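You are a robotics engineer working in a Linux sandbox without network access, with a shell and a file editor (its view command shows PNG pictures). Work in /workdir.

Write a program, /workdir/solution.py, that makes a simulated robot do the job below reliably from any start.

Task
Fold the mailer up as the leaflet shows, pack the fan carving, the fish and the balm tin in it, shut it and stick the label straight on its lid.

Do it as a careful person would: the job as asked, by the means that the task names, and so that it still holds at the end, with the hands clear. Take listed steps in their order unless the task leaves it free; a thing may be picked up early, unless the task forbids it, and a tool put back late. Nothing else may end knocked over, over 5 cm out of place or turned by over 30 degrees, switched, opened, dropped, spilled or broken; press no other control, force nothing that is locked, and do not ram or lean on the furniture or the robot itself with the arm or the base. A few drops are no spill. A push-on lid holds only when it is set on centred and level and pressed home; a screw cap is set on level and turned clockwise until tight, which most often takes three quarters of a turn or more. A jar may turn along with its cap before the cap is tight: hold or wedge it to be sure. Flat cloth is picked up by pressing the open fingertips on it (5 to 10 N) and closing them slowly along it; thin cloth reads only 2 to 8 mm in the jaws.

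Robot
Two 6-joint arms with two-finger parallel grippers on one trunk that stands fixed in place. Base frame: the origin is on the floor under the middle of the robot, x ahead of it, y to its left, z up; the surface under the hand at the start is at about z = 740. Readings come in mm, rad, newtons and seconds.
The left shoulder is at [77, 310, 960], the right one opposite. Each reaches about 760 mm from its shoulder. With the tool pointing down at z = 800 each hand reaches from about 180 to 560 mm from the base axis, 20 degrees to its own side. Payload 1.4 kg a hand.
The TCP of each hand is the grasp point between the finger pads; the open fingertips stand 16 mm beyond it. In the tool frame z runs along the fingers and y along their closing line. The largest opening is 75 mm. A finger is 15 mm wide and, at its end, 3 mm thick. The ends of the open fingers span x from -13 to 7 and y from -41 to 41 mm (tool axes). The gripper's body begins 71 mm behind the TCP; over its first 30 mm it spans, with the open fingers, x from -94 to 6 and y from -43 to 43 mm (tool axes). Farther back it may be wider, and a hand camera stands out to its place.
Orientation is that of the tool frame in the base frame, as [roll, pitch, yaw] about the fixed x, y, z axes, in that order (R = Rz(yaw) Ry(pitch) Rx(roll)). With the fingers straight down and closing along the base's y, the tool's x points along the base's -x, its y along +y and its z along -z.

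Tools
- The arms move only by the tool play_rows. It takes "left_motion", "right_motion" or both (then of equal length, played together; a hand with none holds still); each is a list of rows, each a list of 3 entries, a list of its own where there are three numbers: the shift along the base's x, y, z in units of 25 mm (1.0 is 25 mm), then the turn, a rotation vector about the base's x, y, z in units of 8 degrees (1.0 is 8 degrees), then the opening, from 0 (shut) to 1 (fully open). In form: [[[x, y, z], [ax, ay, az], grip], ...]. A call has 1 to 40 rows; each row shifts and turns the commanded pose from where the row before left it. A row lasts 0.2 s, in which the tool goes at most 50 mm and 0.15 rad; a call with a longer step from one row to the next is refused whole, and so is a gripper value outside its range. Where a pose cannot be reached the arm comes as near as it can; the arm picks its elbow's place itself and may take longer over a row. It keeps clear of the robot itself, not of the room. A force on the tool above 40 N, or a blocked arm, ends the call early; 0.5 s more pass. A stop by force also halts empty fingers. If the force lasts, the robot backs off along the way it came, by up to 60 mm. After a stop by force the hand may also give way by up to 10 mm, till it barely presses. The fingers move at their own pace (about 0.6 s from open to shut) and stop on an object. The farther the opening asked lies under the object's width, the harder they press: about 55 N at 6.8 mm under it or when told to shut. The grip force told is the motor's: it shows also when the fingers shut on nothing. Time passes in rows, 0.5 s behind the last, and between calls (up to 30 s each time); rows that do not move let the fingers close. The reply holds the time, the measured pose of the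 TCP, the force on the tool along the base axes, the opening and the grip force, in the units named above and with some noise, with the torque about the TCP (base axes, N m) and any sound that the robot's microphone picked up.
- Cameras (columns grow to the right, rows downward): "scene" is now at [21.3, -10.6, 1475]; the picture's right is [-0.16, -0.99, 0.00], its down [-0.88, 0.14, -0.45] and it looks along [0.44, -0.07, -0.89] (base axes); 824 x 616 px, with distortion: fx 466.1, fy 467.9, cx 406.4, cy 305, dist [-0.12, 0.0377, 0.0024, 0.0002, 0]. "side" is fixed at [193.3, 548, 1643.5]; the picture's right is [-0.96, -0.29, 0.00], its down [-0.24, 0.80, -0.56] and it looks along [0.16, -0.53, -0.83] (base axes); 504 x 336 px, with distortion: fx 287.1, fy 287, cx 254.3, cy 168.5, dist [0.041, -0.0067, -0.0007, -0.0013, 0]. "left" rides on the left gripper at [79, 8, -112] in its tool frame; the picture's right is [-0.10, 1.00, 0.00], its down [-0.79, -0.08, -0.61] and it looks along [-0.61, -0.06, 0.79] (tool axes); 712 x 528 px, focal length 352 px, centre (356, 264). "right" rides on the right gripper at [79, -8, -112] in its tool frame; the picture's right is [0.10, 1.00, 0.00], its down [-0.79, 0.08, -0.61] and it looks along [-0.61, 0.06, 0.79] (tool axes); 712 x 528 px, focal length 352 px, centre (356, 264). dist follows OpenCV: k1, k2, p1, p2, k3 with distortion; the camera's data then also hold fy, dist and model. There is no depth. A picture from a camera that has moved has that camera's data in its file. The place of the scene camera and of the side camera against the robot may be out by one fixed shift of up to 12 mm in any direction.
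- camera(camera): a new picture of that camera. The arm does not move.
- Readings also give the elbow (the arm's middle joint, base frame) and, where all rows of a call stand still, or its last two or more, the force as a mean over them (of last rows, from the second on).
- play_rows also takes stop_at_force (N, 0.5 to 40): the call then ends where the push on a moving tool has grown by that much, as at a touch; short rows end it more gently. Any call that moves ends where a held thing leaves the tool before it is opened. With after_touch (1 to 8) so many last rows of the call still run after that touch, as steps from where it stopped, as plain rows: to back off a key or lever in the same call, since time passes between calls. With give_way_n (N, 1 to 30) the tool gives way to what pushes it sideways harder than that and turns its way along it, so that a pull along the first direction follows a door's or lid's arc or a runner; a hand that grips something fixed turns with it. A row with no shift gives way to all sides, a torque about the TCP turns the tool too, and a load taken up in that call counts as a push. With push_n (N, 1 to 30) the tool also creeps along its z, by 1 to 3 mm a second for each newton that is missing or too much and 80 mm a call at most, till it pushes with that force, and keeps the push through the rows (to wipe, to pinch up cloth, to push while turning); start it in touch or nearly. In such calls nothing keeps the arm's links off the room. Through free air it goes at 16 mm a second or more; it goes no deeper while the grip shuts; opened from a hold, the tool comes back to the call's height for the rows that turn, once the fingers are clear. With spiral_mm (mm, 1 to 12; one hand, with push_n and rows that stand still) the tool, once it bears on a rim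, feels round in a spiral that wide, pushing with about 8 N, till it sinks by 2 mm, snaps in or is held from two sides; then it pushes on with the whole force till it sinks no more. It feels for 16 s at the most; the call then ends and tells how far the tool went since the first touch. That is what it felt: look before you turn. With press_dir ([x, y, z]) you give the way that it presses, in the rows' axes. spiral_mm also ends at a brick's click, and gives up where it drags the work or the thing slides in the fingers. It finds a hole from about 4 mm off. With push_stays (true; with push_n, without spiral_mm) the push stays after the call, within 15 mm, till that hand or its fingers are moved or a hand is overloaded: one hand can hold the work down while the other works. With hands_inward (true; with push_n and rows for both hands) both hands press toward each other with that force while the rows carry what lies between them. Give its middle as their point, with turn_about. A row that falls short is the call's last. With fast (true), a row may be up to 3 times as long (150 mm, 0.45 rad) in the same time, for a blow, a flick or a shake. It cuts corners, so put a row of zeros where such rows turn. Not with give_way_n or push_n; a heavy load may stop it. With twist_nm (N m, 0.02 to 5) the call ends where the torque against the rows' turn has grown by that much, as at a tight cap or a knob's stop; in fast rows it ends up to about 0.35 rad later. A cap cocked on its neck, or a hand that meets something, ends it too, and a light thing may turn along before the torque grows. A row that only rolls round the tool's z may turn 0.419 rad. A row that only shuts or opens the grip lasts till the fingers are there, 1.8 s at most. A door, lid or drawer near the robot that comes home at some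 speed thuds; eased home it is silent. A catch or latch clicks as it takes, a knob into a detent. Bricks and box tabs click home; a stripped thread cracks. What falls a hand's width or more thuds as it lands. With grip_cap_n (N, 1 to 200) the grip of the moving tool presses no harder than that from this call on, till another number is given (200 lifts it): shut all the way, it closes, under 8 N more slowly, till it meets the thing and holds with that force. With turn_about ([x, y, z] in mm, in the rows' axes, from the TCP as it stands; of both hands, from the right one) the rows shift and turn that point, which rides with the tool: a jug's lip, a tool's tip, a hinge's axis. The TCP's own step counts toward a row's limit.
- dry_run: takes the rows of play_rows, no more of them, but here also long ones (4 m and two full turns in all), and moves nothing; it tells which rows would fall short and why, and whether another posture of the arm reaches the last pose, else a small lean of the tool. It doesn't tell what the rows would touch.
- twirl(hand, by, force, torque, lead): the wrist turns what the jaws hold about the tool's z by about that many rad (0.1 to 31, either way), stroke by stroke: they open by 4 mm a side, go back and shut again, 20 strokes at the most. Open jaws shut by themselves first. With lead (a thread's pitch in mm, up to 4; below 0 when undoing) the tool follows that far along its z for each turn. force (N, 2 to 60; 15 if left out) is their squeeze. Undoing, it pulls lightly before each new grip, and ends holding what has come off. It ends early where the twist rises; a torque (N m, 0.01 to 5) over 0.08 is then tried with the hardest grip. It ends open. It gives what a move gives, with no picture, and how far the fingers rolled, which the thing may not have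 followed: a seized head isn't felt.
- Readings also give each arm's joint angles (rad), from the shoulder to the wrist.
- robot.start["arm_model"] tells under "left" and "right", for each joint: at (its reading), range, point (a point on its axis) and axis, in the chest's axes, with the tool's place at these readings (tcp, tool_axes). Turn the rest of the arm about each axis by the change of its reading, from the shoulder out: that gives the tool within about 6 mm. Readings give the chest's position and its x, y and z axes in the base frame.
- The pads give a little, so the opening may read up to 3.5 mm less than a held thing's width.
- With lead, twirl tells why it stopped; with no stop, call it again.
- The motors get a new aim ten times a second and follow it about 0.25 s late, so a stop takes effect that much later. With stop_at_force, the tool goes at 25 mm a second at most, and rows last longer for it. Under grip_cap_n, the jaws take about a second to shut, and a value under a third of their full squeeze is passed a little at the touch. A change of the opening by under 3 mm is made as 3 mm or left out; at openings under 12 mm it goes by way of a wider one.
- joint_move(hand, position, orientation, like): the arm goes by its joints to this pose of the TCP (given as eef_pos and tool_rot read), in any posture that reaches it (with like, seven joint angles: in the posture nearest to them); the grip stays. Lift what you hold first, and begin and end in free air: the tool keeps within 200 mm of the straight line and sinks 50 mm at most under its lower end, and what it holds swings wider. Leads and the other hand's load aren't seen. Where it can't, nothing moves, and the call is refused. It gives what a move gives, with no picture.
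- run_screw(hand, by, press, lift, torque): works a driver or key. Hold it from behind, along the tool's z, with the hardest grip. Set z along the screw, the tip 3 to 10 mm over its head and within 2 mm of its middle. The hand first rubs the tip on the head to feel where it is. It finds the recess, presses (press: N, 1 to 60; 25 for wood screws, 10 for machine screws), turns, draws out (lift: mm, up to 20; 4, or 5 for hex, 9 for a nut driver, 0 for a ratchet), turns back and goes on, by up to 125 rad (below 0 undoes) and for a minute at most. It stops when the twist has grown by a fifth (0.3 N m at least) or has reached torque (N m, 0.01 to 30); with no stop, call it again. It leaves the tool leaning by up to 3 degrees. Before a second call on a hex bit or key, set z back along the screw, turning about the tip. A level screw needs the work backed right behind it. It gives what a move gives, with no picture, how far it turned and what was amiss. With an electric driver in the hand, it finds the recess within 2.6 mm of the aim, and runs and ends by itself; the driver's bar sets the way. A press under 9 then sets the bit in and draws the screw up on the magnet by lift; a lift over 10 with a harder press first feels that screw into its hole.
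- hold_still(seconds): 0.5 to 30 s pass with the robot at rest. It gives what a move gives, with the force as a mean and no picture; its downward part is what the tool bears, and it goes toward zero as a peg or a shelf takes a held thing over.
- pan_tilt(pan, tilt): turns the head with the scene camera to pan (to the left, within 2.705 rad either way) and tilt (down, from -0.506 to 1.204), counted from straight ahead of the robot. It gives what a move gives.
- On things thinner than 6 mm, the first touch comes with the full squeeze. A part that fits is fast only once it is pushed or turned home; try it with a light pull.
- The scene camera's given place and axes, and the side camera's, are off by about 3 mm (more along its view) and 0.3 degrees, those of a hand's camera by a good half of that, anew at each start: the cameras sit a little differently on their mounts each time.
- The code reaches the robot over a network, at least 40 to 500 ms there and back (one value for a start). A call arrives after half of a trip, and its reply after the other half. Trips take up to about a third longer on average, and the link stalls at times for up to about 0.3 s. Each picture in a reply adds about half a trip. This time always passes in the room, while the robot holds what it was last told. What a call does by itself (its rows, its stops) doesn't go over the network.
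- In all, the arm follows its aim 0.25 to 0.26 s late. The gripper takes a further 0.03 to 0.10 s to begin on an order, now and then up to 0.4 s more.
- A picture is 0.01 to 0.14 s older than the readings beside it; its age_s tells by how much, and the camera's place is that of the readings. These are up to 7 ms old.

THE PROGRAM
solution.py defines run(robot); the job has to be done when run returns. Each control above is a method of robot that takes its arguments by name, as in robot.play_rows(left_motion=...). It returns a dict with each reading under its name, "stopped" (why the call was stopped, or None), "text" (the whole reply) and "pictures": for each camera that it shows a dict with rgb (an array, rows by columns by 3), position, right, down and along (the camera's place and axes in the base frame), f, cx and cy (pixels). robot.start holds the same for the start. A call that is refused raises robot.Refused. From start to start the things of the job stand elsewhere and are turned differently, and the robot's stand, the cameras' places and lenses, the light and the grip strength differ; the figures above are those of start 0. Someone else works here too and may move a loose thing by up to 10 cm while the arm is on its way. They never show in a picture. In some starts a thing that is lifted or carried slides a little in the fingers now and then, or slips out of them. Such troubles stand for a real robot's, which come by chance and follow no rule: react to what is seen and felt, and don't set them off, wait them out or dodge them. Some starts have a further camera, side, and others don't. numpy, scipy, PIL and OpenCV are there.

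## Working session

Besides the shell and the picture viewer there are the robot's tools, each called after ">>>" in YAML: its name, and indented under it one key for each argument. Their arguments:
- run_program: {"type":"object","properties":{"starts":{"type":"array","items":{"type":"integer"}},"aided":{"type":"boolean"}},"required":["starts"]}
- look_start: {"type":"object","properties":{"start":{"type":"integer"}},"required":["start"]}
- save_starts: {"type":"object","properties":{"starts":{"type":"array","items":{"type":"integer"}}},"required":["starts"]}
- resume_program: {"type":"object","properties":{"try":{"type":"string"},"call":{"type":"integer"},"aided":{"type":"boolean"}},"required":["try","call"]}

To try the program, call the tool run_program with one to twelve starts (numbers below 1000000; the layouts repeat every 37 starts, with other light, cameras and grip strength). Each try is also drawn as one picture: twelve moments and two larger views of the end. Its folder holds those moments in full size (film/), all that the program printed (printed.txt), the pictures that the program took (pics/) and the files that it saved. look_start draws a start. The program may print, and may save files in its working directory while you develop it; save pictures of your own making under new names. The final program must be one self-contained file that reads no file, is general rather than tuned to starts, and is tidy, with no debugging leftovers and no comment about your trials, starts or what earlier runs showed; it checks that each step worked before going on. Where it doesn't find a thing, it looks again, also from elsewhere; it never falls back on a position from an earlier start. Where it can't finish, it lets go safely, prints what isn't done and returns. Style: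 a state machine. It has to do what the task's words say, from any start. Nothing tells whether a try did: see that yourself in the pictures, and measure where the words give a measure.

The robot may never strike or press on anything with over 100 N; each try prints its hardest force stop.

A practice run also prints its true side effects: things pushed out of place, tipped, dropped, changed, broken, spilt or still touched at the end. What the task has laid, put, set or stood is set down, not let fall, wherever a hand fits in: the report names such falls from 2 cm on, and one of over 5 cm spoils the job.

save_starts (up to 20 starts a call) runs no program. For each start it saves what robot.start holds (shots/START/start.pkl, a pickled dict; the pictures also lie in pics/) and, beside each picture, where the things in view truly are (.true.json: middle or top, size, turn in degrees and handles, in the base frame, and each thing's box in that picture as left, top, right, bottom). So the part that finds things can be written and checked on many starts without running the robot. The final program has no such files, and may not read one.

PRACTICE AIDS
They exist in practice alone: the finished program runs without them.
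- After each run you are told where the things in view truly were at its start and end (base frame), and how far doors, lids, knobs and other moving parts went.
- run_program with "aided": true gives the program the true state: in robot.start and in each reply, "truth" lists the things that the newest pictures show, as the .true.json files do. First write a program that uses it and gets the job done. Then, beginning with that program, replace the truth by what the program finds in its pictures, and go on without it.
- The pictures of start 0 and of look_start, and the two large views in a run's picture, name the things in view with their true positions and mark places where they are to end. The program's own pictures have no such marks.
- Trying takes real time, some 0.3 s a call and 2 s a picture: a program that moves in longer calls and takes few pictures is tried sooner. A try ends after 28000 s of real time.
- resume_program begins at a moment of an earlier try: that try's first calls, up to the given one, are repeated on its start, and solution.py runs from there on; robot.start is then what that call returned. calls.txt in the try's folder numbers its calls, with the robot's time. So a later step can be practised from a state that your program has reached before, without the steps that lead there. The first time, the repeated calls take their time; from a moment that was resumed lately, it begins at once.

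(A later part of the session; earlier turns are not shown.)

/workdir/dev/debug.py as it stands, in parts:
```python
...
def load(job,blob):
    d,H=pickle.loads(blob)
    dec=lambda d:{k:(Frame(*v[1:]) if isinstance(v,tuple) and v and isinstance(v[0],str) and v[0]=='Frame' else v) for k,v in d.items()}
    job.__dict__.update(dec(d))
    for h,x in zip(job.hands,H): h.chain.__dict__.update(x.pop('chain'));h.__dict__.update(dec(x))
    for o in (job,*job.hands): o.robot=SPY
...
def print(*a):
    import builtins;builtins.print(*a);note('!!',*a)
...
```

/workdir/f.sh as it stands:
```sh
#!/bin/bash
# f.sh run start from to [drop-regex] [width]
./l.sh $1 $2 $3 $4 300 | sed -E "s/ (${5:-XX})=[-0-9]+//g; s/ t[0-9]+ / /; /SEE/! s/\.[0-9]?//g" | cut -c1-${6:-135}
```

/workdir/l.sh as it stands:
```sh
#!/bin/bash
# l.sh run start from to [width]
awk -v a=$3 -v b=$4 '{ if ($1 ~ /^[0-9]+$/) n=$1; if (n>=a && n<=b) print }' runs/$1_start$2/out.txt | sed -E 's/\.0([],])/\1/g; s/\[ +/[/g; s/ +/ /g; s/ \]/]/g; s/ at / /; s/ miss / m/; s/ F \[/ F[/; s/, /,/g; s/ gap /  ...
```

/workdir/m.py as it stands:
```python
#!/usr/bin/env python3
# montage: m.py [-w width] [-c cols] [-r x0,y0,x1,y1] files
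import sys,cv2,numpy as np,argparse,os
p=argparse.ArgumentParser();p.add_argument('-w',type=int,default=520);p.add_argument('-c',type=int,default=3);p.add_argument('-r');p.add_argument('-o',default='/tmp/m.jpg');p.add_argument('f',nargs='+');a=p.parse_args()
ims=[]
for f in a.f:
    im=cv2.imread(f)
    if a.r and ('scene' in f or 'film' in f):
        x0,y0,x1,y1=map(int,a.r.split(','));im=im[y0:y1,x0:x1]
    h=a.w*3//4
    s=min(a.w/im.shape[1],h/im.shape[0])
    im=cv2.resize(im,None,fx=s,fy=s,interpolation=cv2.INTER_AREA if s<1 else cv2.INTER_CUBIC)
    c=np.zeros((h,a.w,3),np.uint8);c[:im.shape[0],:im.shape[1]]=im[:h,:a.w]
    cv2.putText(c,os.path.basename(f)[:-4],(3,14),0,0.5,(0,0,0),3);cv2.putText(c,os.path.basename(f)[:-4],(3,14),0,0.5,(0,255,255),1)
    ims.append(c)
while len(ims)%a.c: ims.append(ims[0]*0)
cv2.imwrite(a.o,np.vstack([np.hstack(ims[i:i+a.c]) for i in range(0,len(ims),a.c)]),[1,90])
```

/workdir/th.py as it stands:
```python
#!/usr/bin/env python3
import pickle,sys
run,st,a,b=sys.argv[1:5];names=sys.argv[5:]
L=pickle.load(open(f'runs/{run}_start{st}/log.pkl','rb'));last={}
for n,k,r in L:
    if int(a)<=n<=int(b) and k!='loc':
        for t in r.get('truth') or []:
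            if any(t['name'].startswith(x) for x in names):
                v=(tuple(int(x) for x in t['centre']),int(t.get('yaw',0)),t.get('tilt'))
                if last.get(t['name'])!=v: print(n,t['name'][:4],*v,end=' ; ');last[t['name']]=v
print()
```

```bash
cd /workdir && cat dev/v5.py; ./m.py -w 700 -c 2 runs/083_start26/c568_left.png runs/083_start26/c571_left.png runs/083_start3/c564_left.png runs/083_start3/c567_left.png
```

```text
exec(open('/workdir/dev/data.py').read())
def handview(d,n,side='left'):
    log=pickle.load(open(d+'/log.pkl','rb'));c=[r['cam'] for m,k,r in log if m==n and k=='camera'][0];rep=[r for m,k,r in log if m<n and k=='play_rows'][-1]
    rec=[r for m,k,r in log if k=='loc' and m<n][-1];h=Hand(None,side,rep);h.chain.__dict__.update(rec['hands'][side=='right']['chain'])
    v=View(picture(d,n,c));v.mount=h.axes.T@(v.place-h.tcp),h.axes.T@v.axes;v.joints=h.joints;h.place_view(v);return v
if __name__=='__main__':
    ims=[]
    for st,n,name,f in((8,499,'fan carving',(508,317,2)),(21,572,'fan carving',(506,322,0)),(26,507,'fan carving',(632,218,0)),(8,529,'fish',(426,316,0)),(31,571,'fish',(516,218,0)),(8,571,'balm tin',(346,313,0))):
        v=handview(f'runs/082_start{st}',n);s,g=match_thing(v,name,Frame(*f),BOARD,30,20);t,h,o=LOOKS[name]
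        P=np.concatenate([np.linspace(a,b,4) for a,b in zip(o,o[1:]+o[:1])]);P=g.world(np.c_[P,P[:,0]*0+BOARD+h])
        ims.append(crop(v,g.moved(-40,0,0),110,300,'%.0f %.0f'%(g.x-f[0],g.y-f[1]),[(P,(255,255,0))]))
    sheet(ims,6)
```

View /tmp/m.jpg

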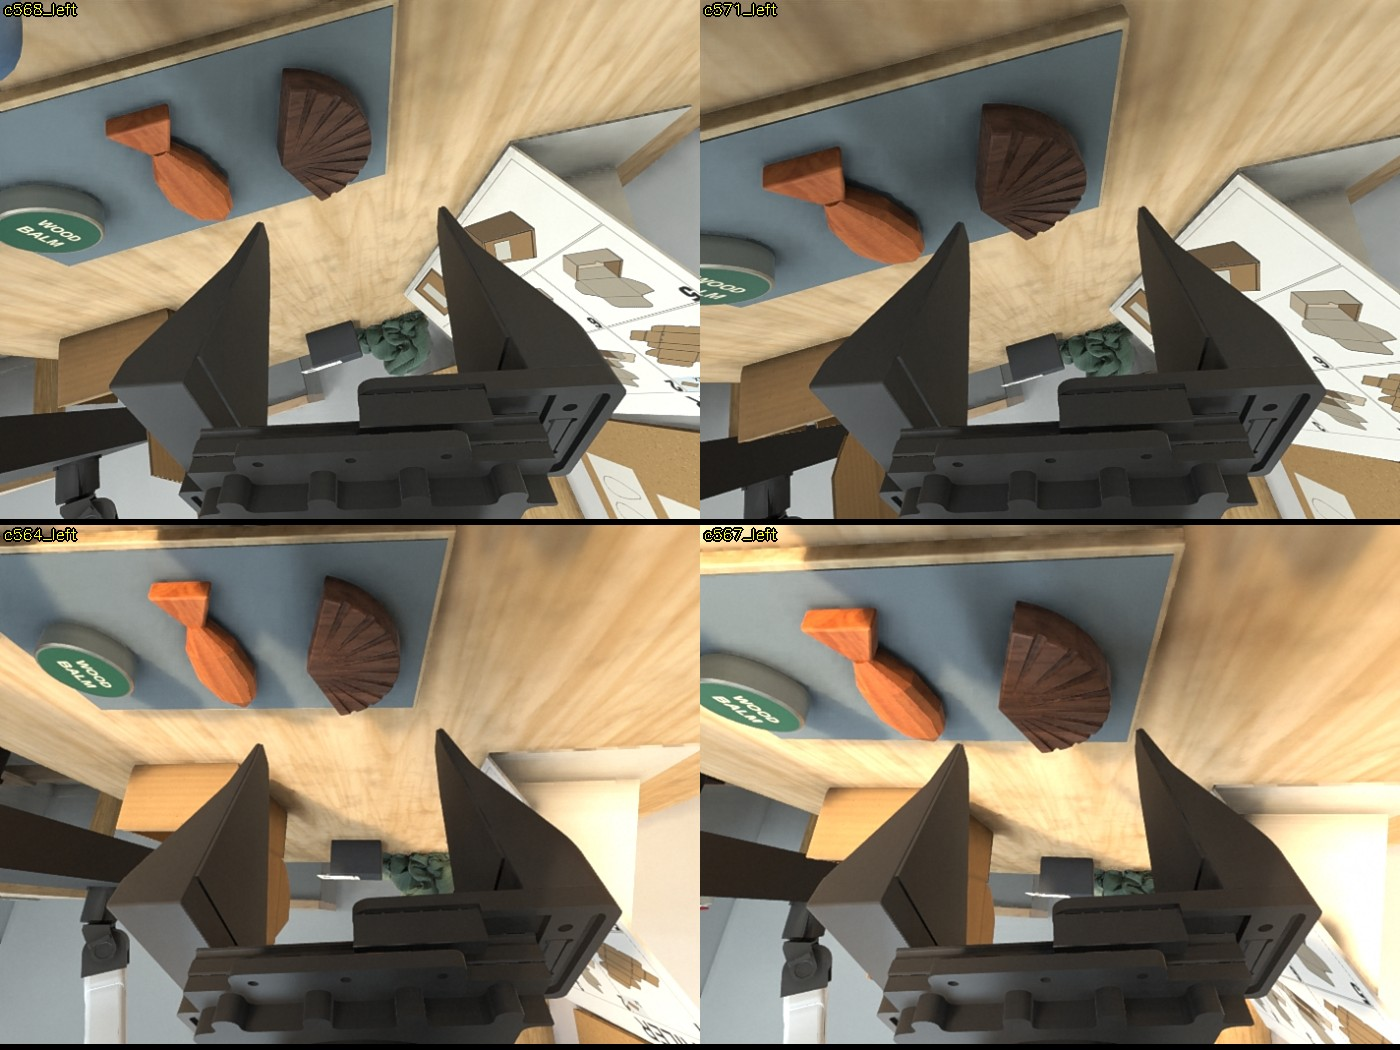

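```bash
cd /workdir && for s in 21 23 19 8; do echo == $s; n=$(grep "saved.*-> pack" runs/083_start$s/out.txt | head -1 | cut -d' ' -f3); e=$(grep "saved.*-> crease_tuck" runs/083_start$s/out.txt | head -1 | cut -d' ' -f3); echo $n $e; ./th.py 083 $s $n $e fan fish balm | sed 's/, /,/g' | cut -c1-2600; ./f.sh 083 $s $n $e '[LR][a-z]+|F|B' 150 | grep "STOP\|SOUND\|LOC" | cut -c1-70; done
```

```text
== 21
661 830
661 fan  (500,315,757) -90 0 ; 661 fish (420,316,757) -90 0 ; 661 balm (340,315,757) -90 0 ; 696 fan  (503,313,757) -86 0 ; 698 fan  (498,311,793) -86 1 ; 701 fan  (340,-46,843) 3 2 ; 703 fan  (347,-43,841) 3 1 ; 705 fan  (348,-43,767) 3 1 ; 707 fan  (350,-44,757) 3 1 ; 709 fan  (350,-44,752) 3 1 ; 711 fan  (350,-44,751) 3 0 ; 737 fish (421,315,795) -90 0 ; 738 fish (420,315,795) -90 0 ; 740 fan  (350,-49,751) 2 0 ; 740 fish (333,-10,842) 1 1 ; 742 fish (339,-8,842) 1 1 ; 744 fish (339,-6,768) 1 1 ; 746 fan  (349,-53,751) 2 0 ; 746 fish (344,-8,751) -2 0 ; 748 fish (344,-7,751) -2 0 ; 750 fan  (349,-54,751) 1 0 ; 750 fish (346,-9,751) -2 0 ; 764 fan  (350,-56,751) 1 0 ; 764 fish (346,-11,751) -1 0 ; 766 fan  (358,-34,751) 0 0 ; 766 fish (355,10,752) -2 0 ; 768 fish (355,10,751) -3 0 ; 791 balm (327,316,757) -90 1 ; 793 balm (337,317,795) -90 1 ; 794 balm (336,317,795) -90 1 ; 796 balm (336,48,843) -91 1 ; 798 balm (344,48,843) -90 1 ; 800 balm (343,50,771) -90 0 ; 802 balm (345,49,760) -90 1 ; 804 fish (355,10,751) -2 0 ; 804 balm (345,49,754) -90 1 ; 806 balm (345,49,753) -90 1 ; 808 balm (345,49,752) -90 1 ; 812 balm (346,49,751) -90 0 ; 814 fan  (357,-34,751) 1 0 ; 814 fish (354,10,751) -2 0 ; 814 balm (345,49,751) -90 0 ; 823 fan  (358,-37,751) 1 0 ; 823 fish (355,7,751) -1 0 ; 823 balm (346,46,751) -90 0 ; 825 fan  (358,-17,751) 0 0 ; 825 fish (356,27,752)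 -2 0 ; 825 balm (347,66,752) -90 0 ; 827 fish (355,27,751) -2 0 ; 827 balm (346,66,751) -90 0 ; 
662 LOC 383 73 2 moved [2 3] err [-0 0 -0] [50] 
675 LOC 348 -1 0 moved [-2 -2] err [0 -1 0] [48] 
699 LOC 347 -2 0 moved [-0 -0] err [0 -1 0] [49] 
738 LOC 341 -17 2 moved [-6 -15] err [-1 -0 0] [46] 
 STOP 746 stopped in row 3 (left hand): the held thing left the tool; 
758 LOC 342 -22 1 moved [0 0] err [-0 -0 -0] [49] 
771 LOC 350 -3 0 moved [0 -3] err [-0 -1 0] [48] 
794 LOC 350 -3 0 moved [-0 -0] err [-0 -1 0] [48] 
817 LOC 350 -2 0 moved [-0 0] err [-0 -0 0] [47] 
830 LOC 352 15 0 moved [-0 -5] err [0 -0 0] [47] 
== 23
548 733
548 fan  (521,282,757) -100 0 ; 548 fish (442,296,757) -100 0 ; 548 balm (363,309,757) -100 0 ; 585 fan  (519,282,793) -100 5 ; 586 fan  (518,282,793) -100 5 ; 588 fan  (332,-47,844) -3 4 ; 590 fan  (340,-44,843) -2 4 ; 592 fan  (341,-44,770) -3 4 ; 594 fan  (342,-44,759) -3 4 ; 596 fan  (342,-44,753) -3 4 ; 598 fan  (342,-44,753) -3 3 ; 600 fan  (342,-45,751) -3 0 ; 616 fish (439,291,758) -103 3 ; 618 fish (439,289,757) -104 0 ; 634 fan  (343,-46,751) -3 0 ; 636 fan  (348,-30,751) -6 0 ; 638 fan  (348,-30,751) -7 0 ; 663 fish (438,290,757) -105 0 ; 665 fish (438,289,798) -105 0 ; 668 fan  (348,-31,751) -7 0 ; 668 fish (330,3,846) -2 1 ; 670 fish (333,7,845) -2 1 ; 672 fish (335,7,771) -2 2 ; 674 fish (336,6,767) -3 0 ; 676 fan  (349,-31,751) -7 0 ; 676 fish (339,5,767) -4 2 ; 678 fan  (350,-32,751) -7 0 ; 678 fish (340,10,758) -5 39 ; 680 fan  (351,-33,751) -7 0 ; 694 balm (361,309,757) -100 0 ; 696 balm (362,309,795) -100 0 ; 699 balm (332,46,843) -102 0 ; 701 balm (339,46,843) -102 0 ; 703 balm (340,47,772) -102 0 ; 705 balm (340,47,761) -102 0 ; 707 fish (340,9,758) -4 39 ; 707 balm (340,47,751) -102 0 ; 726 fan  (351,-34,751) -7 0 ; 726 fish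 (340,8,758) -4 39 ; 726 balm (340,46,751) -102 0 ; 728 fan  (352,-14,751) -7 0 ; 728 fish (341,28,759) -4 39 ; 728 balm (341,65,752) -102 0 ; 730 fish (341,28,758) -4 39 ; 730 balm (341,65,751) -102 0 ; 
549 LOC 380 71 0 moved [3 3] err [-0 -0 0] [49] 
562 LOC 350 -2 0 moved [-0 -2] err [-1 -1 0] [50] 
586 LOC 350 -1 0 moved [-0 0] err [-1 -1 0] [50] 
 STOP 618 stopped in row 4 (left hand): the held thing left the tool; 
628 LOC 342 -16 3 moved [0 0] err [-1 -0 0] [48] 
641 LOC 349 -2 -0 moved [-0 -3] err [-0 -0 0] [49] 
666 LOC 349 -2 -0 moved [0 0] err [-0 -0 0] [49] 
697 LOC 349 -3 -1 moved [0 -0] err [-0 -1 0] [50] 
720 LOC 349 -3 -1 moved [-0 -0] err [-1 -0 0] [50] 
733 LOC 351 15 -0 moved [-1 -4] err [-1 -1 0] [49] 
== 19
732 901
732 fan  (523,326,757) -103 0 ; 732 fish (446,345,757) -103 0 ; 732 balm (367,363,757) -103 0 ; 765 fan  (527,325,757) -103 0 ; 767 fan  (524,325,793) -103 5 ; 768 fan  (524,325,792) -103 5 ; 770 fan  (347,24,843) -2 2 ; 772 fan  (347,3,842) -2 2 ; 774 fan  (354,5,842) -2 2 ; 776 fan  (355,6,769) -2 2 ; 778 fan  (356,4,759) -2 2 ; 780 fan  (356,5,752) -2 2 ; 782 fan  (356,4,752) -2 2 ; 784 fan  (357,4,751) -3 0 ; 802 balm (367,362,757) -103 0 ; 804 fish (446,345,758) -104 0 ; 806 fish (446,345,796) -104 0 ; 807 fish (446,345,797) -104 0 ; 809 fan  (356,-4,751) -4 0 ; 809 fish (337,37,843) -4 2 ; 811 fish (343,38,844) -4 2 ; 813 fish (343,40,769) -4 2 ; 815 fish (345,40,765) -5 2 ; 817 fan  (357,-5,751) -5 0 ; 817 fish (348,40,765) -5 2 ; 819 fish (348,39,765) -5 2 ; 821 fan  (358,-5,751) -5 0 ; 821 fish (358,37,765) -5 2 ; 823 fan  (359,-6,751) -5 0 ; 823 fish (360,39,751) -7 0 ; 825 fan  (357,-6,751) -4 0 ; 837 fan  (357,-5,751) -5 0 ; 839 fan  (362,21,751) -6 0 ; 839 fish (367,65,752) -8 0 ; 841 fish (367,65,751) -8 0 ; 860 balm (367,363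,757) -103 0 ; 862 balm (356,364,757) -105 0 ; 864 balm (366,366,791) -105 2 ; 865 balm (364,365,792) -105 2 ; 867 balm (344,104,840) -106 2 ; 869 balm (350,104,840) -106 2 ; 871 balm (350,105,767) -106 1 ; 873 balm (352,104,756) -106 2 ; 875 balm (352,104,755) -106 2 ; 877 balm (351,104,754) -106 2 ; 879 balm (351,104,753) -106 2 ; 881 balm (351,104,752) -106 2 ; 883 balm (351,104,751) -106 0 ; 885 fan  (361,21,751) -6 0 ; 885 fish (366,65,751) -8 0 ; 894 fan  (362,20,751) -5 0 ; 894 fish (367,64,751) -8 0 ; 894 balm (351,103,751) -106 0 ; 896 fan  (367,-8,751) -6 0 ; 896 fish (371,35,752) -8 0 ; 896 balm (356,75,752) -106 0 ; 898 fish (371,35,751) -8 0 ; 898 balm (356,75,751) -106 0 ; 
733 LOC 376 123 1 moved [-0 2] err [-1 0 -0] [49] 
746 LOC 349 49 -0 moved [-1 -3] err [-0 -1 0] [49] 
768 LOC 350 49 -0 moved [1 0] err [0 -0 0] [48] 
807 LOC 342 31 2 moved [-7 -17] err [-0 0 0] [48] 
 STOP 817 stopped in row 4 (left hand): the force on the tool passed i
831 LOC 343 23 1 moved [1 -0] err [0 -0 0] [47] 
844 LOC 349 50 -0 moved [-0 -2] err [-0 0 0] [48] 
865 LOC 349 51 -0 moved [-1 0] err [-1 0 0] [48] 
888 LOC 348 49 0 moved [-0 -1] err [-0 -0 0] [47] 
901 LOC 353 21 0 moved [0 0] err [-1 -0 0] [47] 
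== 8
487 623
487 fan  (503,315,757) -90 0 ; 487 fish (423,316,757) -90 0 ; 487 balm (343,314,757) -90 0 ; 518 fan  (506,315,758) -89 0 ; 520 fan  (504,315,793) -89 1 ; 521 fan  (503,315,794) -89 1 ; 523 fan  (340,-42,841) -1 2 ; 525 fan  (348,-40,841) 0 2 ; 527 fan  (348,-39,767) -1 2 ; 529 fan  (348,-39,756) -1 2 ; 531 fan  (348,-40,751) -1 1 ; 533 fan  (349,-40,751) -1 0 ; 555 fish (423,316,758) -90 0 ; 557 fish (423,316,796) -90 0 ; 558 fish (422,316,796) -90 0 ; 560 fan  (346,-56,751) -2 0 ; 560 fish (334,-5,843) 1 1 ; 562 fish (338,-1,843) 1 2 ; 564 fish (339,-1,771) 1 2 ; 566 fish (340,-2,760) 1 2 ; 568 fish (340,-2,752) 1 1 ; 570 fish (340,-2,751) 1 1 ; 572 fish (341,-2,751) 1 0 ; 590 balm (333,314,757) -89 0 ; 592 balm (342,314,798) -89 2 ; 593 balm (341,314,798) -89 2 ; 595 balm (328,19,845) -88 2 ; 597 balm (334,20,845) -88 2 ; 599 balm (335,20,773) -88 2 ; 601 balm (337,20,764) -91 10 ; 603 fish (341,-3,751) 1 0 ; 603 balm (337,22,760) -97 25 ; 616 balm (337,23,760) -96 25 ; 618 fan  (354,-7,751) -5 0 ; 618 fish (352,46,752) -2 0 ; 618 balm (349,72,760) -99 24 ; 620 fish (351,46,751) -2 0 ; 
488 LOC 378 67 0 moved [1 -1] err [-0 -0 -0] [50] 
501 LOC 350 -3 0 moved [0 -0] err [-0 -0 0] [47] 
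521 LOC 350 -3 0 moved [-0 -0] err [-1 -0 0] [47] 
558 LOC 343 -16 3 moved [-7 -13] err [-0 -0 0] [46] 
593 LOC 340 -31 2 moved [-3 -15] err [-0 -0 0] [47] 
610 LOC 341 -31 2 moved [1 0] err [0 0 0] [47] 
623 LOC 350 18 -1 moved [-1 -2] err [-0 -1 0] [48] 
```

```bash
cd /workdir && for s in 21 23 19 8; do echo == $s; n=$(grep "saved.*-> shut_lid" runs/083_start$s/out.txt | head -1 | cut -d' ' -f3);  ./f.sh 083 $s $((n-1)) $((n+30)) '[LR](o|i|fe|be)' 190 | sed -E 's/\| \[[-0-9,]*\]/|/' | cut -c1-130; done
```

```text
== 21
898 leave_wing r [33 189 170] m[0 -0 0] F[-2 2 -0] p-0 g74 | -90 0 Lw=101 Lt=80 Rw=104 Rt=89
899 LOC 350 20 -0 moved [0 0] err [-0 -1 0] [46] 
== saved 899 -> shut_lid t1043
901 fold_tuck* r [28 169 281] m[-1 -0 1] F[0 0 -2] p-0 g11 | -90 0 Lw=101 Lt=80 Rw=104 T=69
903 fold_tuck r [46 6 241] m[-3 1 -1] F[5 1 2] p-1 g32 | -90 0 Lw=101 Lt=80 Rw=104 T=69
905 fold_tuck r [21 7 222] m[-2 2 -4] F[6 2 2] p-0 g59 | -90 0 Lw=101 Lt=80 Rw=104 Rt=89 T=69
907 fold_tuck r [9 7 197] m[-2 2 -2] F[2 0 2] p-0 g70 | -90 0 B=90 Lw=101 Lt=80 L=1 Rw=104 Rt=89 T=87
909 fold_tuck r [8 8 175] m[-5 3 -3] F[-2 -0 3] p-1 g70 | -90 0 B=90 Lw=101 Lt=80 L=3 Rw=104 Rt=89 T=108
911 lower_lid r [-3 6 162] m[-1 1 -2] F[4 1 4] p1 g46 | -90 0 B=91 Lw=101 Lt=80 L=13 Rw=104 Rt=89 T=114
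913 lower_lid r [-32 5 132] m[0 0 0] F[3 1 2] p10 g49 | -90 0 B=91 F=90 Lw=101 L=34 Rw=103 Rt=89 T=114
915 lower_lid r [-50 5 88] m[-1 0 -2] F[-1 -0 4] p32 g49 | -90 0 B=91 F=90 Lw=101 L=61 Rw=103 Rt=89 T=113
917 lower_lid r [-6 6 113] m[1 1 0] F[-0 -1 0] p16 g53 | -91 0 B=91 F=89 Lw=101 L=62 Rw=103 Rt=89 T=106
919 lower_lid r [-1 3 109] m[11 -1 6] F[-1 -1 3] p4 g64 | -91 0 F=89 Lw=101 Lt=80 L=61 Rw=103 Rt=89 T=106
921 press_lid r [-9 -0 83] m[8 -5 7] F[-2 -6 17] p-3 g70 | -91 0 F=89 Lw=101 L=82 Rw=103 Rt=89 T=97
923 press_lid r [-9 2 78] m[8 -2 2] F[-4 -7 22] p-2 g70 | -91 0 F=89 Lw=101 L=83 Rw=103 Rt=89 T=96
925 press_lid r [-20 150 127] m[-1 0 -2] F[2 -0 -0] p-5 g70 | -91 0 Lw=101 Lt=80 Rw=103 Rt=89
927 shut_lid* l [298 449 177] m[-1 -0 -2] F[2 1 -0] p-0 g74 | -91 0 F=89 L=83 Rw=103 Rt=89 T=96
929 shut_lid* r [298 450 181] m[-1 0 1] F[-3 2 -2] p0 g70 | -91 0 Lw=101 Lt=80
== 23
801 leave_wing r [36 190 169] m[2 0 -0] F[-4 2 0] p0 g74 | -89 0 Lw=100 Lt=84 Rw=104 Rt=89
802 LOC 352 20 1 moved [2 3] err [-0 0 0] [45] 
== saved 802 -> shut_lid t837
804 fold_tuck* r [30 169 279] m[0 -0 -0] F[-1 -0 -1] p-2 g11 | -89 0 Lw=100 Lt=84 L=-1 Rw=104 T=68
806 fold_tuck r [48 6 242] m[-1 1 -0] F[3 0 1] p-1 g33 | -89 0 Lw=100 Lt=84 L=-1 Rw=104 T=68
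808 fold_tuck r [22 9 222] m[-1 4 -4] F[6 2 1] p-2 g59 | -89 0 Lw=100 Lt=84 L=-1 Rw=104 Rt=89 T=68
810 fold_tuck r [11 8 198] m[0 3 -2] F[4 2 2] p-1 g71 | -89 0 B=90 Lw=100 Lt=84 L=1 Rw=104 Rt=89 T=87
812 fold_tuck r [12 8 176] m[-1 3 -2] F[-2 -1 3] p-2 g68 | -89 0 B=90 Lw=100 Lt=84 L=2 Rw=104 Rt=89 T=108
814 lower_lid r [-2 7 162] m[-0 2 -2] F[4 1 5] p-0 g45 | -89 0 B=91 F=90 Lw=100 Lt=84 L=13 Rw=103 Rt=89 T=114
 NEAR 816 right card 8 step 5/6 finger tuck
816 lower_lid r [-30 5 132] m[2 0 -0] F[4 1 3] p9 g50 | -89 0 B=91 F=90 Lw=100 Lt=84 L=34 Rw=103 Rt=89 T=114
818 lower_lid r [-48 6 90] m[-0 1 -0] F[-0 -0 4] p31 g50 | -89 0 F=90 Lw=100 Lt=84 L=58 Rw=103 Rt=89 T=113
820 lower_lid r [-3 5 113] m[5 0 0] F[-1 -1 0] p15 g53 | -89 0 F=89 Lw=100 Lt=84 L=60 Rw=103 Rt=89 T=106
822 lower_lid r [-2 3 106] m[10 -1 3] F[1 -0 2] p2 g67 | -92 0 B=91 F=88 Lw=100 L=59 Rw=103 Rt=89 T=105
824 press_lid r [-6 1 81] m[11 -3 5] F[-0 -2 9] p-3 g71 | -93 0 B=91 F=89 Lw=100 L=81 Rw=103 Rt=88 T=97
826 press_lid r [-6 3 77] m[12 -1 1] F[-4 -6 21] p-3 g71 | -93 0 B=90 F=89 Lw=101 L=83 Rw=103 Rt=88 T=96
828 press_lid r [-17 151 129] m[1 1 -0] F[2 0 -1] p-6 g70 | -94 0 Lw=101 Lt=84 L=82 Rw=103 Rt=88
830 shut_lid* l [301 450 181] m[1 0 1] F[3 1 0] p0 g74 | -94 0 F=89 L=82 Rw=103 Rt=88 T=96
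832 shut_lid* r [299 450 180] m[-1 0 0] F[-4 2 -1] p-0 g70 | -94 0 Lw=101 Lt=84
== 19
969 leave_wing r [34 189 169] m[1 -0 -0] F[-5 3 0] p-1 g73 | -90 0 Lw=101 Lt=82 Rw=104 Rt=89
970 LOC 353 25 0 moved [-0 1] err [0 -0 0] [44] 
== saved 970 -> shut_lid t1094
972 fold_tuck* r [29 167 281] m[-0 -2 1] F[-0 -0 -2] p0 g12 | -90 0 Lw=101 Lt=82 L=-1 Rw=104 Rt=89 T=68
974 fold_tuck r [48 6 241] m[-1 1 -1] F[7 3 2] p-1 g32 | -90 0 Lw=101 Lt=82 L=-1 Rw=104 Rt=89 T=68
976 fold_tuck r [21 7 221] m[-2 2 -5] F[6 2 1] p-1 g59 | -90 0 B=90 Lw=101 Lt=82 L=-1 Rw=104 Rt=89 T=68
978 fold_tuck r [10 7 197] m[-1 2 -2] F[4 1 2] p-1 g70 | -90 0 B=90 Lw=101 Lt=82 L=1 Rw=104 Rt=89 T=86
980 fold_tuck r [9 7 175] m[-4 2 -3] F[-0 -0 4] p-1 g70 | -90 0 B=90 Lw=101 Lt=82 L=2 Rw=104 Rt=89 T=108
982 lower_lid r [-5 6 160] m[-2 1 -4] F[3 0 5] p1 g46 | -90 0 B=91 Lw=101 Lt=82 L=13 Rw=103 Rt=89 T=114
984 lower_lid r [-33 5 132] m[-0 0 -0] F[2 1 4] p9 g50 | -90 0 B=91 F=90 Lw=101 L=34 Rw=103 Rt=89 T=114
 NEAR 986 right card 8 step 8/10 finger tuck
986 lower_lid r [-50 5 88] m[-2 0 -2] F[1 -0 4] p32 g50 | -90 0 B=91 F=90 Lw=101 L=61 Rw=103 Rt=89 T=113
988 lower_lid r [-5 5 112] m[2 -0 -0] F[-1 -2 0] p16 g53 | -90 0 B=91 F=89 Lw=101 L=62 Rw=103 Rt=89 T=106
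990 lower_lid r [-3 1 105] m[9 -3 2] F[-1 -3 3] p2 g66 | -91 0 F=89 Lw=101 Lt=82 L=64 Rw=103 Rt=89 T=105
992 press_lid r [-10 -0 82] m[7 -5 6] F[-1 -5 15] p-4 g69 | -91 0 F=89 Lw=102 L=82 Rw=103 Rt=89 T=97
994 press_lid r [-11 1 76] m[7 -3 1] F[-3 -6 23] p-3 g69 | -91 0 F=89 Lw=105 L=83 Rw=103 Rt=89 T=96
996 press_lid r [-17 149 129] m[0 -0 -0] F[1 0 -1] p-5 g69 | -91 0 Lw=106 Lt=82 Rw=103 Rt=89
998 shut_lid* l [297 451 173] m[-2 1 -7] F[2 0 -0] p-1 g74 | -91 0 F=89 L=83 Rw=103 Rt=89 T=96
1000 shut_lid* r [300 449 179] m[0 -0 -0] F[-3 2 -0] p-0 g69 | -91 0 Lw=106 Lt=82
== 8
691 leave_wing r [36 190 169] m[2 0 -0] F[-3 2 0] p4 g73 | -91 0 Lw=101 Lt=86 Rw=104 Rt=88
692 LOC 351 22 -1 moved [0 0] err [0 -1 -0] [44] 
== saved 692 -> shut_lid t886
694 fold_tuck* r [30 169 279] m[0 -0 -0] F[0 -0 -2] p1 g11 | -91 0 Lw=101 Lt=86 Rw=104 T=70
696 fold_tuck r [50 6 242] m[0 1 -0] F[-0 -1 2] p1 g33 | -91 0 Lw=101 Lt=86 Rw=104 T=70
698 fold_tuck r [24 8 223] m[0 3 -4] F[5 2 1] p1 g59 | -91 0 Lw=101 Lt=86 Rw=104 Rt=88 T=70
700 fold_tuck r [12 8 197] m[0 3 -2] F[2 1 1] p1 g70 | -91 0 B=90 Lw=101 Lt=86 Rw=104 Rt=88 T=88
702 fold_tuck r [11 8 175] m[-2 3 -2] F[-0 0 3] p0 g70 | -91 0 B=90 Lw=101 Lt=86 L=2 Rw=104 Rt=88 T=111
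704 lower_lid r [-4 6 162] m[-2 1 -2] F[3 1 6] p2 g46 | -91 0 B=91 Lw=101 Lt=86 L=12 Rw=104 Rt=88 T=114
706 lower_lid r [-34 5 131] m[-1 0 -1] F[2 0 4] p10 g50 | -91 0 B=91 F=90 Lw=101 Lt=86 L=35 Rw=103 Rt=88 T=114
708 lower_lid r [-48 5 89] m[-0 0 -1] F[-0 -0 4] p33 g50 | -91 0 B=91 F=90 Lw=101 L=60 Rw=103 Rt=88 T=114
710 lower_lid r [-3 6 113] m[5 1 0] F[-1 -1 0] p17 g54 | -91 0 B=91 F=89 Lw=101 L=61 Rw=103 Rt=88 T=106
712 lower_lid r [1 2 109] m[14 -3 6] F[-1 -1 4] p5 g66 | -91 0 F=89 Lw=101 Lt=86 L=61 Rw=103 Rt=88 T=106
 NEAR 714 right card 8 step 5/7 finger lid
714 press_lid r [-7 -0 84] m[10 -5 8] F[-2 -6 19] p-1 g69 | -91 0 B=91 F=89 Lw=101 L=81 Rw=103 Rt=88 T=97
716 press_lid r [-9 2 78] m[9 -2 2] F[-4 -7 22] p-1 g69 | -91 0 B=91 F=89 Lw=100 L=82 Rw=103 Rt=88 T=97
718 press_lid r [-16 150 128] m[2 0 -1] F[4 1 0] p-3 g69 | -92 0 Lw=100 Lt=86 Rw=103 Rt=88
720 shut_lid* l [299 450 179] m[-0 0 -0] F[3 2 -0] p-0 g74 | -92 0 F=89 L=82 Rw=103 Rt=88 T=97
722 shut_lid* r [300 449 180] m[0 -0 0] F[-3 1 -1] p-0 g69 | -92 0 Lw=100 Lt=86
```

```bash
cd /workdir && for s in 19 8; do echo == $s; n=$(grep "saved.*-> stick_label" runs/083_start$s/out.txt | head -1 | cut -d' ' -f3);  ./f.sh 083 $s $((n)) $((n+60)) '[LR][a-z]+|F|B|T' 190 | sed -E 's/\| \[[-0-9,]*\]/|/' | cut -c1-110;  ./th.py 083 $s $n $((n+60)) label | sed 's/, /,/g'; done; ls runs/083_start19/c10*; ls runs/083_start8/c7*
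```

```text
== 19
1013 LOC 361 39 -0 moved [3 5] err [0 1 0] [43] 
1013 FIT lid=92/92?;
== saved 1013 -> stick_label t1164
1014 SEE label 0.85 408 -267 13 err [2.2 -0.5 0.] 
1016 stick_label* r [-51 -1 139] m[18 -1 19] F[1 0 -0] p57 g15 | -90 0
1017 SEE label 0.85 408 -263 14 err [3.2 3. 0.5] 
 NEAR 1019 right feeder 11 step 7/8 finger
 NEAR 1019 right label -1 step 7/8 finger
1019 take_label r [-23 1 88] m[10 1 12] F[-0 -0 4] p55 g15 | -90 0
 NEAR 1021 right feeder 12 step 0/4 finger
 NEAR 1021 right label -1 step 0/4 finger
1021 take_label r [-31 0 82] m[0 0 0] F[0 -0 4] p55 g0 | -90 0
 NEAR 1023 right label 7 step 0/16 finger
1023 take_label r [-20 0 174] m[3 0 4] F[-0 0 -2] p63 g0 | -90 0
1025 stick_label* r [-15 -1 163] m[-0 -1 -1] F[0 1 1] p60 g0 | -90 0 L=92
1026 LOC 363 38 -0 moved [1 -0] err [1 1 0] [34] 
1026 SEE label 0.00 357 41 -4 err [21. 310.8 -17.] 
!! Setback in stick_label: the label is not in the fingers
== saved 1026 -> recover t1186
!! too many
1013 labe (411,-269,815) -77 0 ; 1013 labe (448,-260,777) -77 0 ; 
== 8
735 LOC 360 37 -1 moved [6 8] err [-0 0 -0] [45] 
735 FIT lid=92/91?;
== saved 735 -> stick_label t960
736 SEE label 0.86 412 -341 0 err [-0. -0.8 -0.5] 
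738 stick_label* r [-55 0 135] m[14 0 15] F[2 -0 -0] p57 g15 | -91 0
739 SEE label 0.89 407 -340 1 err [-5. 0.7 0.] 
 NEAR 741 right label 3 step 6/7 finger
 SHORT 740 right lean 0 right hand would fall short: row 5 (row 5: joint 3 its end (1 is at the shoulder); sho
742 take_label r [-35 0 72] m[-1 0 -4] F[0 0 2] p48 g15 | -91 0
 NEAR 744 right label -1 step 0/4 finger
744 take_label r [-26 2 88] m[5 2 6] F[1 -0 4] p58 g0 | -91 0
 NEAR 746 right label 7 step 0/16 finger
746 take_label r [-21 2 174] m[3 2 4] F[0 -0 -3] p63 g0 | -91 0
748 stick_label* r [-13 0 164] m[1 0 -0] F[-1 -5 0] p60 g0 | -91 0 L=91
749 LOC 361 35 -2 moved [1 -1] err [0 -1 -0] [30,31] 
749 SEE label 0.59 370 17 -2 err [-6.4 -0.6 -0.5] 
751 lay_label r [-27 0 88] m[3 0 4] F[0 -0 3] p61 g0 | -92 0 L=91
753 reach_label* l [19 80 148] m[-0 0 -1] F[-0 0 1] p-1 g7 | -92 0 L=91
755 reach_label l [20 0 100] m[0 0 -0] F[-5 4 0] p-1 g7 | -92 0 L=91
757 press_down l [18 2 73] m[-1 2 -1] F[-4 2 14] p-1 g7 | -92 0 L=91
759 free_label r [-29 1 84] m[1 1 0] F[-0 0 -3] p60 g13 | -92 0 L=91
761 free_label r [-66 -1 129] m[3 -1 -0] F[0 0 -3] p55 g13 | -92 0 L=92
763 free_label r [-27 122 160] m[2 2 0] F[0 3 0] p55 g13 | -92 0 L=92
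765 stick_label* r [301 451 180] m[1 1 0] F[-3 2 -1] p-0 g13 | -92 0 L=92
== saved 765 -> press_label t1014
767 rub_label l [0 1 94] m[0 1 -1] F[4 -2 -1] p-1 g66 | -92 0 L=92
769 press_down l [-1 2 74] m[-1 2 -0] F[-5 5 15] p-1 g66 | -92 0 L=92
771 rub_label l [0 -18 97] m[0 -0 1] F[-4 3 -0] p-1 g70 | -92 0 L=92
773 press_down l [-0 -15 74] m[-0 2 -0] F[-1 1 15] p-1 g69 | -92 0 L=92
775 rub_label l [-1 19 94] m[-1 1 -1] F[3 -2 -1] p-1 g70 | -92 0 L=92
777 press_down l [-0 19 74] m[-0 1 -0] F[-3 1 12] p-1 g70 | -92 0 L=92
779 rub_label l [1 -0 96] m[1 -0 0] F[-4 3 0] p-0 g23 | -92 0 L=92
781 press_down l [-1 2 73] m[-1 2 -1] F[-0 1 13] p-1 g23 | -92 0 L=92
783 rub_label l [0 100 149] m[0 0 -0] F[0 -1 -2] p-1 g23 | -92 0 L=92
785 press_label* l [298 450 180] m[-1 0 0] F[-4 -2 -1] p-0 g23 | -92 0
786 LOC 359 37 -2 moved [-2 1] err [-0 -0 0] [42] 
786 SEE label 0.88 369 15 -2 err [0.1 -0.2 0.4] 
 THING label [9 -22] yaw 0 tilt 2 [813,817] 
== saved 786 -> finish t1040
!! The mailer is packed,shut and labelled
== saved 786 -> None t1040
735 labe (409,-338,815) -89 0 ; 735 labe (447,-337,777) -89 0 ; 744 labe (419,-340,824) -90 0 ; 746 labe (418,-340,900) -90 29 ; 748 labe (373,20,879) -92 38 ; 749 labe (373,20,880) -92 38 ; 751 labe (368,17,822) -92 3 ; 753 labe (368,17,821) -92 2 ; 759 labe (367,17,818) -92 2 ; 761 labe (366,17,815) -92 2 ; 
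runs/083_start19/c1001_scene.png
runs/083_start19/c1002_scene.png
runs/083_start19/c1013_scene.png
runs/083_start19/c1014_scene.png
runs/083_start19/c1017_right.png
runs/083_start19/c1026_scene.png
runs/083_start8/c723_scene.png
runs/083_start8/c724_scene.png
runs/083_start8/c735_scene.png
runs/083_start8/c736_scene.png
runs/083_start8/c739_right.png
runs/083_start8/c749_scene.png
runs/083_start8/c786_scene.png
```

```bash
cd /workdir && for s in 17 26 12 19; do echo == $s; n=$(grep "saved.*-> square_blank" runs/083_start$s/out.txt | head -1 | cut -d' ' -f3); python3 - <<E
import pickle,numpy as np
L=pickle.load(open('runs/083_start$s/log.pkl','rb'))
for n,k,r in L:
    if $n+14<=n<=$n+46 and k=='play_rows':
        m=[t for t in r.get('truth') or [] if t['name']=='mailer']
        print(n,*[str(np.round(r[h+x]).astype(int).tolist()).replace(' ','') for h in('left','right') for x in('_eef_pos','_wrist_force')],(m[0]['centre'][:2],m[0]['yaw']) if m else '', 'STOP'*bool(r['stopped']))
E
done
```

```text
== 17
92 [277,44,759] [-2,1,11] [424,-183,758] [1,0,5] ([350.0, -71.0], -56.0) 
94 [277,44,759] [-1,1,11] [424,-183,758] [-2,-1,8] ([350.0, -71.0], -56.0) 
96 [277,44,759] [-1,1,11] [424,-183,757] [-2,0,16] ([350.0, -71.0], -56.0) 
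98 [343,80,760] [-7,1,3] [360,-198,756] [8,0,22] ([348.0, -64.0], -76.0) 
100 [342,79,760] [0,0,8] [360,-197,756] [10,0,20] ([348.0, -64.0], -76.0) 
102 [343,78,760] [-4,2,5] [358,-198,756] [11,1,21] ([347.0, -64.0], -77.0) 
104 [342,76,761] [-4,3,4] [355,-199,756] [10,1,21] ([346.0, -65.0], -77.0) 
106 [342,76,761] [0,1,1] [355,-199,758] [5,0,8] ([343.0, -66.0], -79.0) STOP
108 [342,80,762] [1,1,2] [356,-199,758] [-2,-1,9] ([343.0, -66.0], -79.0) 
110 [342,77,908] [0,-1,-1] [356,-199,758] [-1,-1,8] ([343.0, -66.0], -79.0) 
112 [343,214,909] [5,-2,0] [356,-199,758] [0,0,9] ([343.0, -66.0], -79.0) 
114 [343,214,909] [4,-2,0] [356,-201,759] [-2,-3,9] ([343.0, -62.0], -79.0) 
116 [343,214,909] [4,-1,0] [354,-199,906] [0,-1,-2] ([343.0, -62.0], -79.0) 
118 [343,214,909] [3,-2,-1] [352,-341,906] [-3,1,-2] ([343.0, -62.0], -79.0) 
120 [301,440,941] [3,1,0] [352,-341,906] [-2,1,0] ([343.0, -62.0], -79.0) 
122 [302,439,941] [0,0,-2] [286,-458,936] [2,0,-2] ([343.0, -62.0], -79.0) 
== 26
92 [430,17,759] [-2,3,12] [385,-249,765] [0,0,2] ([409.0, -119.0], -100.0) 
94 [430,17,759] [-3,2,13] [385,-249,758] [1,0,8] ([409.0, -119.0], -100.0) 
96 [430,17,759] [-2,3,12] [385,-249,758] [0,-1,10] ([409.0, -119.0], -100.0) 
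98 [430,17,759] [-2,1,11] [385,-249,757] [-2,-1,20] ([409.0, -119.0], -100.0) 
100 [361,21,761] [-4,3,2] [360,-245,758] [-2,0,5] ([369.0, -114.0], -92.0) STOP
102 [361,25,761] [-5,4,2] [361,-245,758] [-3,0,4] ([369.0, -114.0], -92.0) 
104 [363,22,907] [1,0,-2] [361,-245,758] [-1,0,6] ([369.0, -114.0], -92.0) 
106 [363,159,910] [5,-3,1] [361,-245,758] [-2,0,6] ([369.0, -114.0], -92.0) 
108 [363,159,909] [5,-3,0] [360,-246,759] [-2,0,5] ([369.0, -113.0], -93.0) 
110 [363,159,909] [3,-2,0] [357,-247,906] [1,1,-3] ([369.0, -113.0], -93.0) 
112 [363,159,910] [4,-2,0] [354,-384,906] [-5,1,0] ([369.0, -113.0], -93.0) 
114 [304,448,940] [2,0,0] [354,-384,906] [-4,2,0] ([369.0, -113.0], -93.0) 
116 [304,448,940] [2,1,-1] [291,-441,936] [4,-3,0] ([369.0, -113.0], -93.0) 
119 [374,24,804] [-3,3,0] [290,-441,937] [0,1,0] ([369.0, -113.0], -93.0) 
121 [373,24,767] [-5,3,1] [290,-441,937] [0,0,-1] ([369.0, -113.0], -93.0) 
123 [372,23,762] [1,0,2] [290,-441,937] [0,0,1] ([369.0, -113.0], -93.0) 
== 12
102 [456,65,759] [4,-2,13] [394,-202,766] [-1,0,3] ([424.0, -69.0], -104.0) 
104 [456,65,759] [3,-1,14] [393,-201,759] [1,-1,3] ([424.0, -69.0], -104.0) 
106 [456,65,759] [4,-2,13] [393,-201,759] [2,0,6] ([424.0, -69.0], -104.0) 
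108 [456,65,759] [3,-2,13] [392,-202,758] [2,-1,14] ([424.0, -69.0], -104.0) 
110 [361,73,758] [9,-1,18] [355,-199,757] [9,0,16] ([372.0, -63.0], -94.0) 
112 [355,73,758] [7,3,19] [352,-199,757] [7,-1,15] ([367.0, -62.0], -93.0) 
114 [349,74,758] [8,1,18] [348,-200,757] [8,1,18] ([362.0, -62.0], -93.0) 
116 [339,73,758] [8,0,19] [339,-200,758] [5,-1,12] ([352.0, -62.0], -92.0) 
118 [335,73,758] [7,0,16] [336,-200,758] [9,1,14] ([348.0, -62.0], -92.0) 
120 [340,72,759] [4,-1,11] [336,-200,758] [8,1,15] ([348.0, -62.0], -92.0) 
122 [340,72,759] [5,-2,11] [340,-198,758] [5,1,10] ([348.0, -62.0], -92.0) 
124 [336,73,816] [2,0,-3] [340,-199,758] [1,-1,12] ([348.0, -62.0], -92.0) 
126 [334,74,817] [0,-1,-2] [336,-200,817] [0,1,-2] ([348.0, -62.0], -92.0) 
129 [335,74,818] [1,-1,-3] [339,-265,871] [1,0,-2] ([348.0, -62.0], -92.0) 
131 [336,-7,846] [4,-4,-1] [338,-265,871] [1,0,-3] ([348.0, -62.0], -92.0) 
133 [334,-8,758] [-3,5,24] [339,-265,872] [0,0,-2] ([348.0, -62.0], -92.0) 
== 19
90 [198,150,759] [3,1,21] [294,-98,768] [0,0,2] ([247.0, 30.0], -69.0) 
92 [198,150,759] [3,0,20] [296,-97,760] [0,-1,3] ([247.0, 30.0], -69.0) 
94 [198,150,759] [3,0,19] [296,-97,759] [-1,0,7] ([247.0, 30.0], -69.0) 
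96 [198,150,759] [3,0,19] [295,-97,758] [4,2,16] ([247.0, 30.0], -69.0) 
100 [310,167,759] [-6,0,7] [314,-101,760] [-5,0,11] ([276.0, 32.0], -77.0) 
102 [309,166,759] [0,-1,4] [312,-100,759] [2,2,11] ([276.0, 32.0], -77.0) 
104 [308,166,759] [-2,1,6] [311,-100,759] [4,2,12] ([276.0, 32.0], -77.0) 
106 [308,166,759] [-1,2,7] [311,-100,759] [-1,-1,12] ([276.0, 32.0], -77.0) 
108 [308,166,759] [2,1,4] [311,-101,758] [2,0,13] ([276.0, 32.0], -77.0) 
110 [308,167,759] [-5,1,5] [311,-100,758] [1,1,13] ([276.0, 32.0], -77.0) 
112 [308,166,759] [-2,1,5] [311,-101,759] [-2,-1,9] ([276.0, 32.0], -77.0) 
114 [310,165,817] [0,0,-3] [311,-101,759] [-3,-1,8] ([276.0, 32.0], -77.0) 
116 [308,166,818] [5,-1,-1] [314,-101,818] [0,0,-3] ([276.0, 32.0], -77.0) 
119 [244,155,803] [1,0,-1] [312,-102,819] [1,1,-2] ([276.0, 32.0], -77.0) 
121 [243,155,767] [-1,0,3] [312,-102,820] [1,2,-2] ([276.0, 32.0], -77.0) 
```

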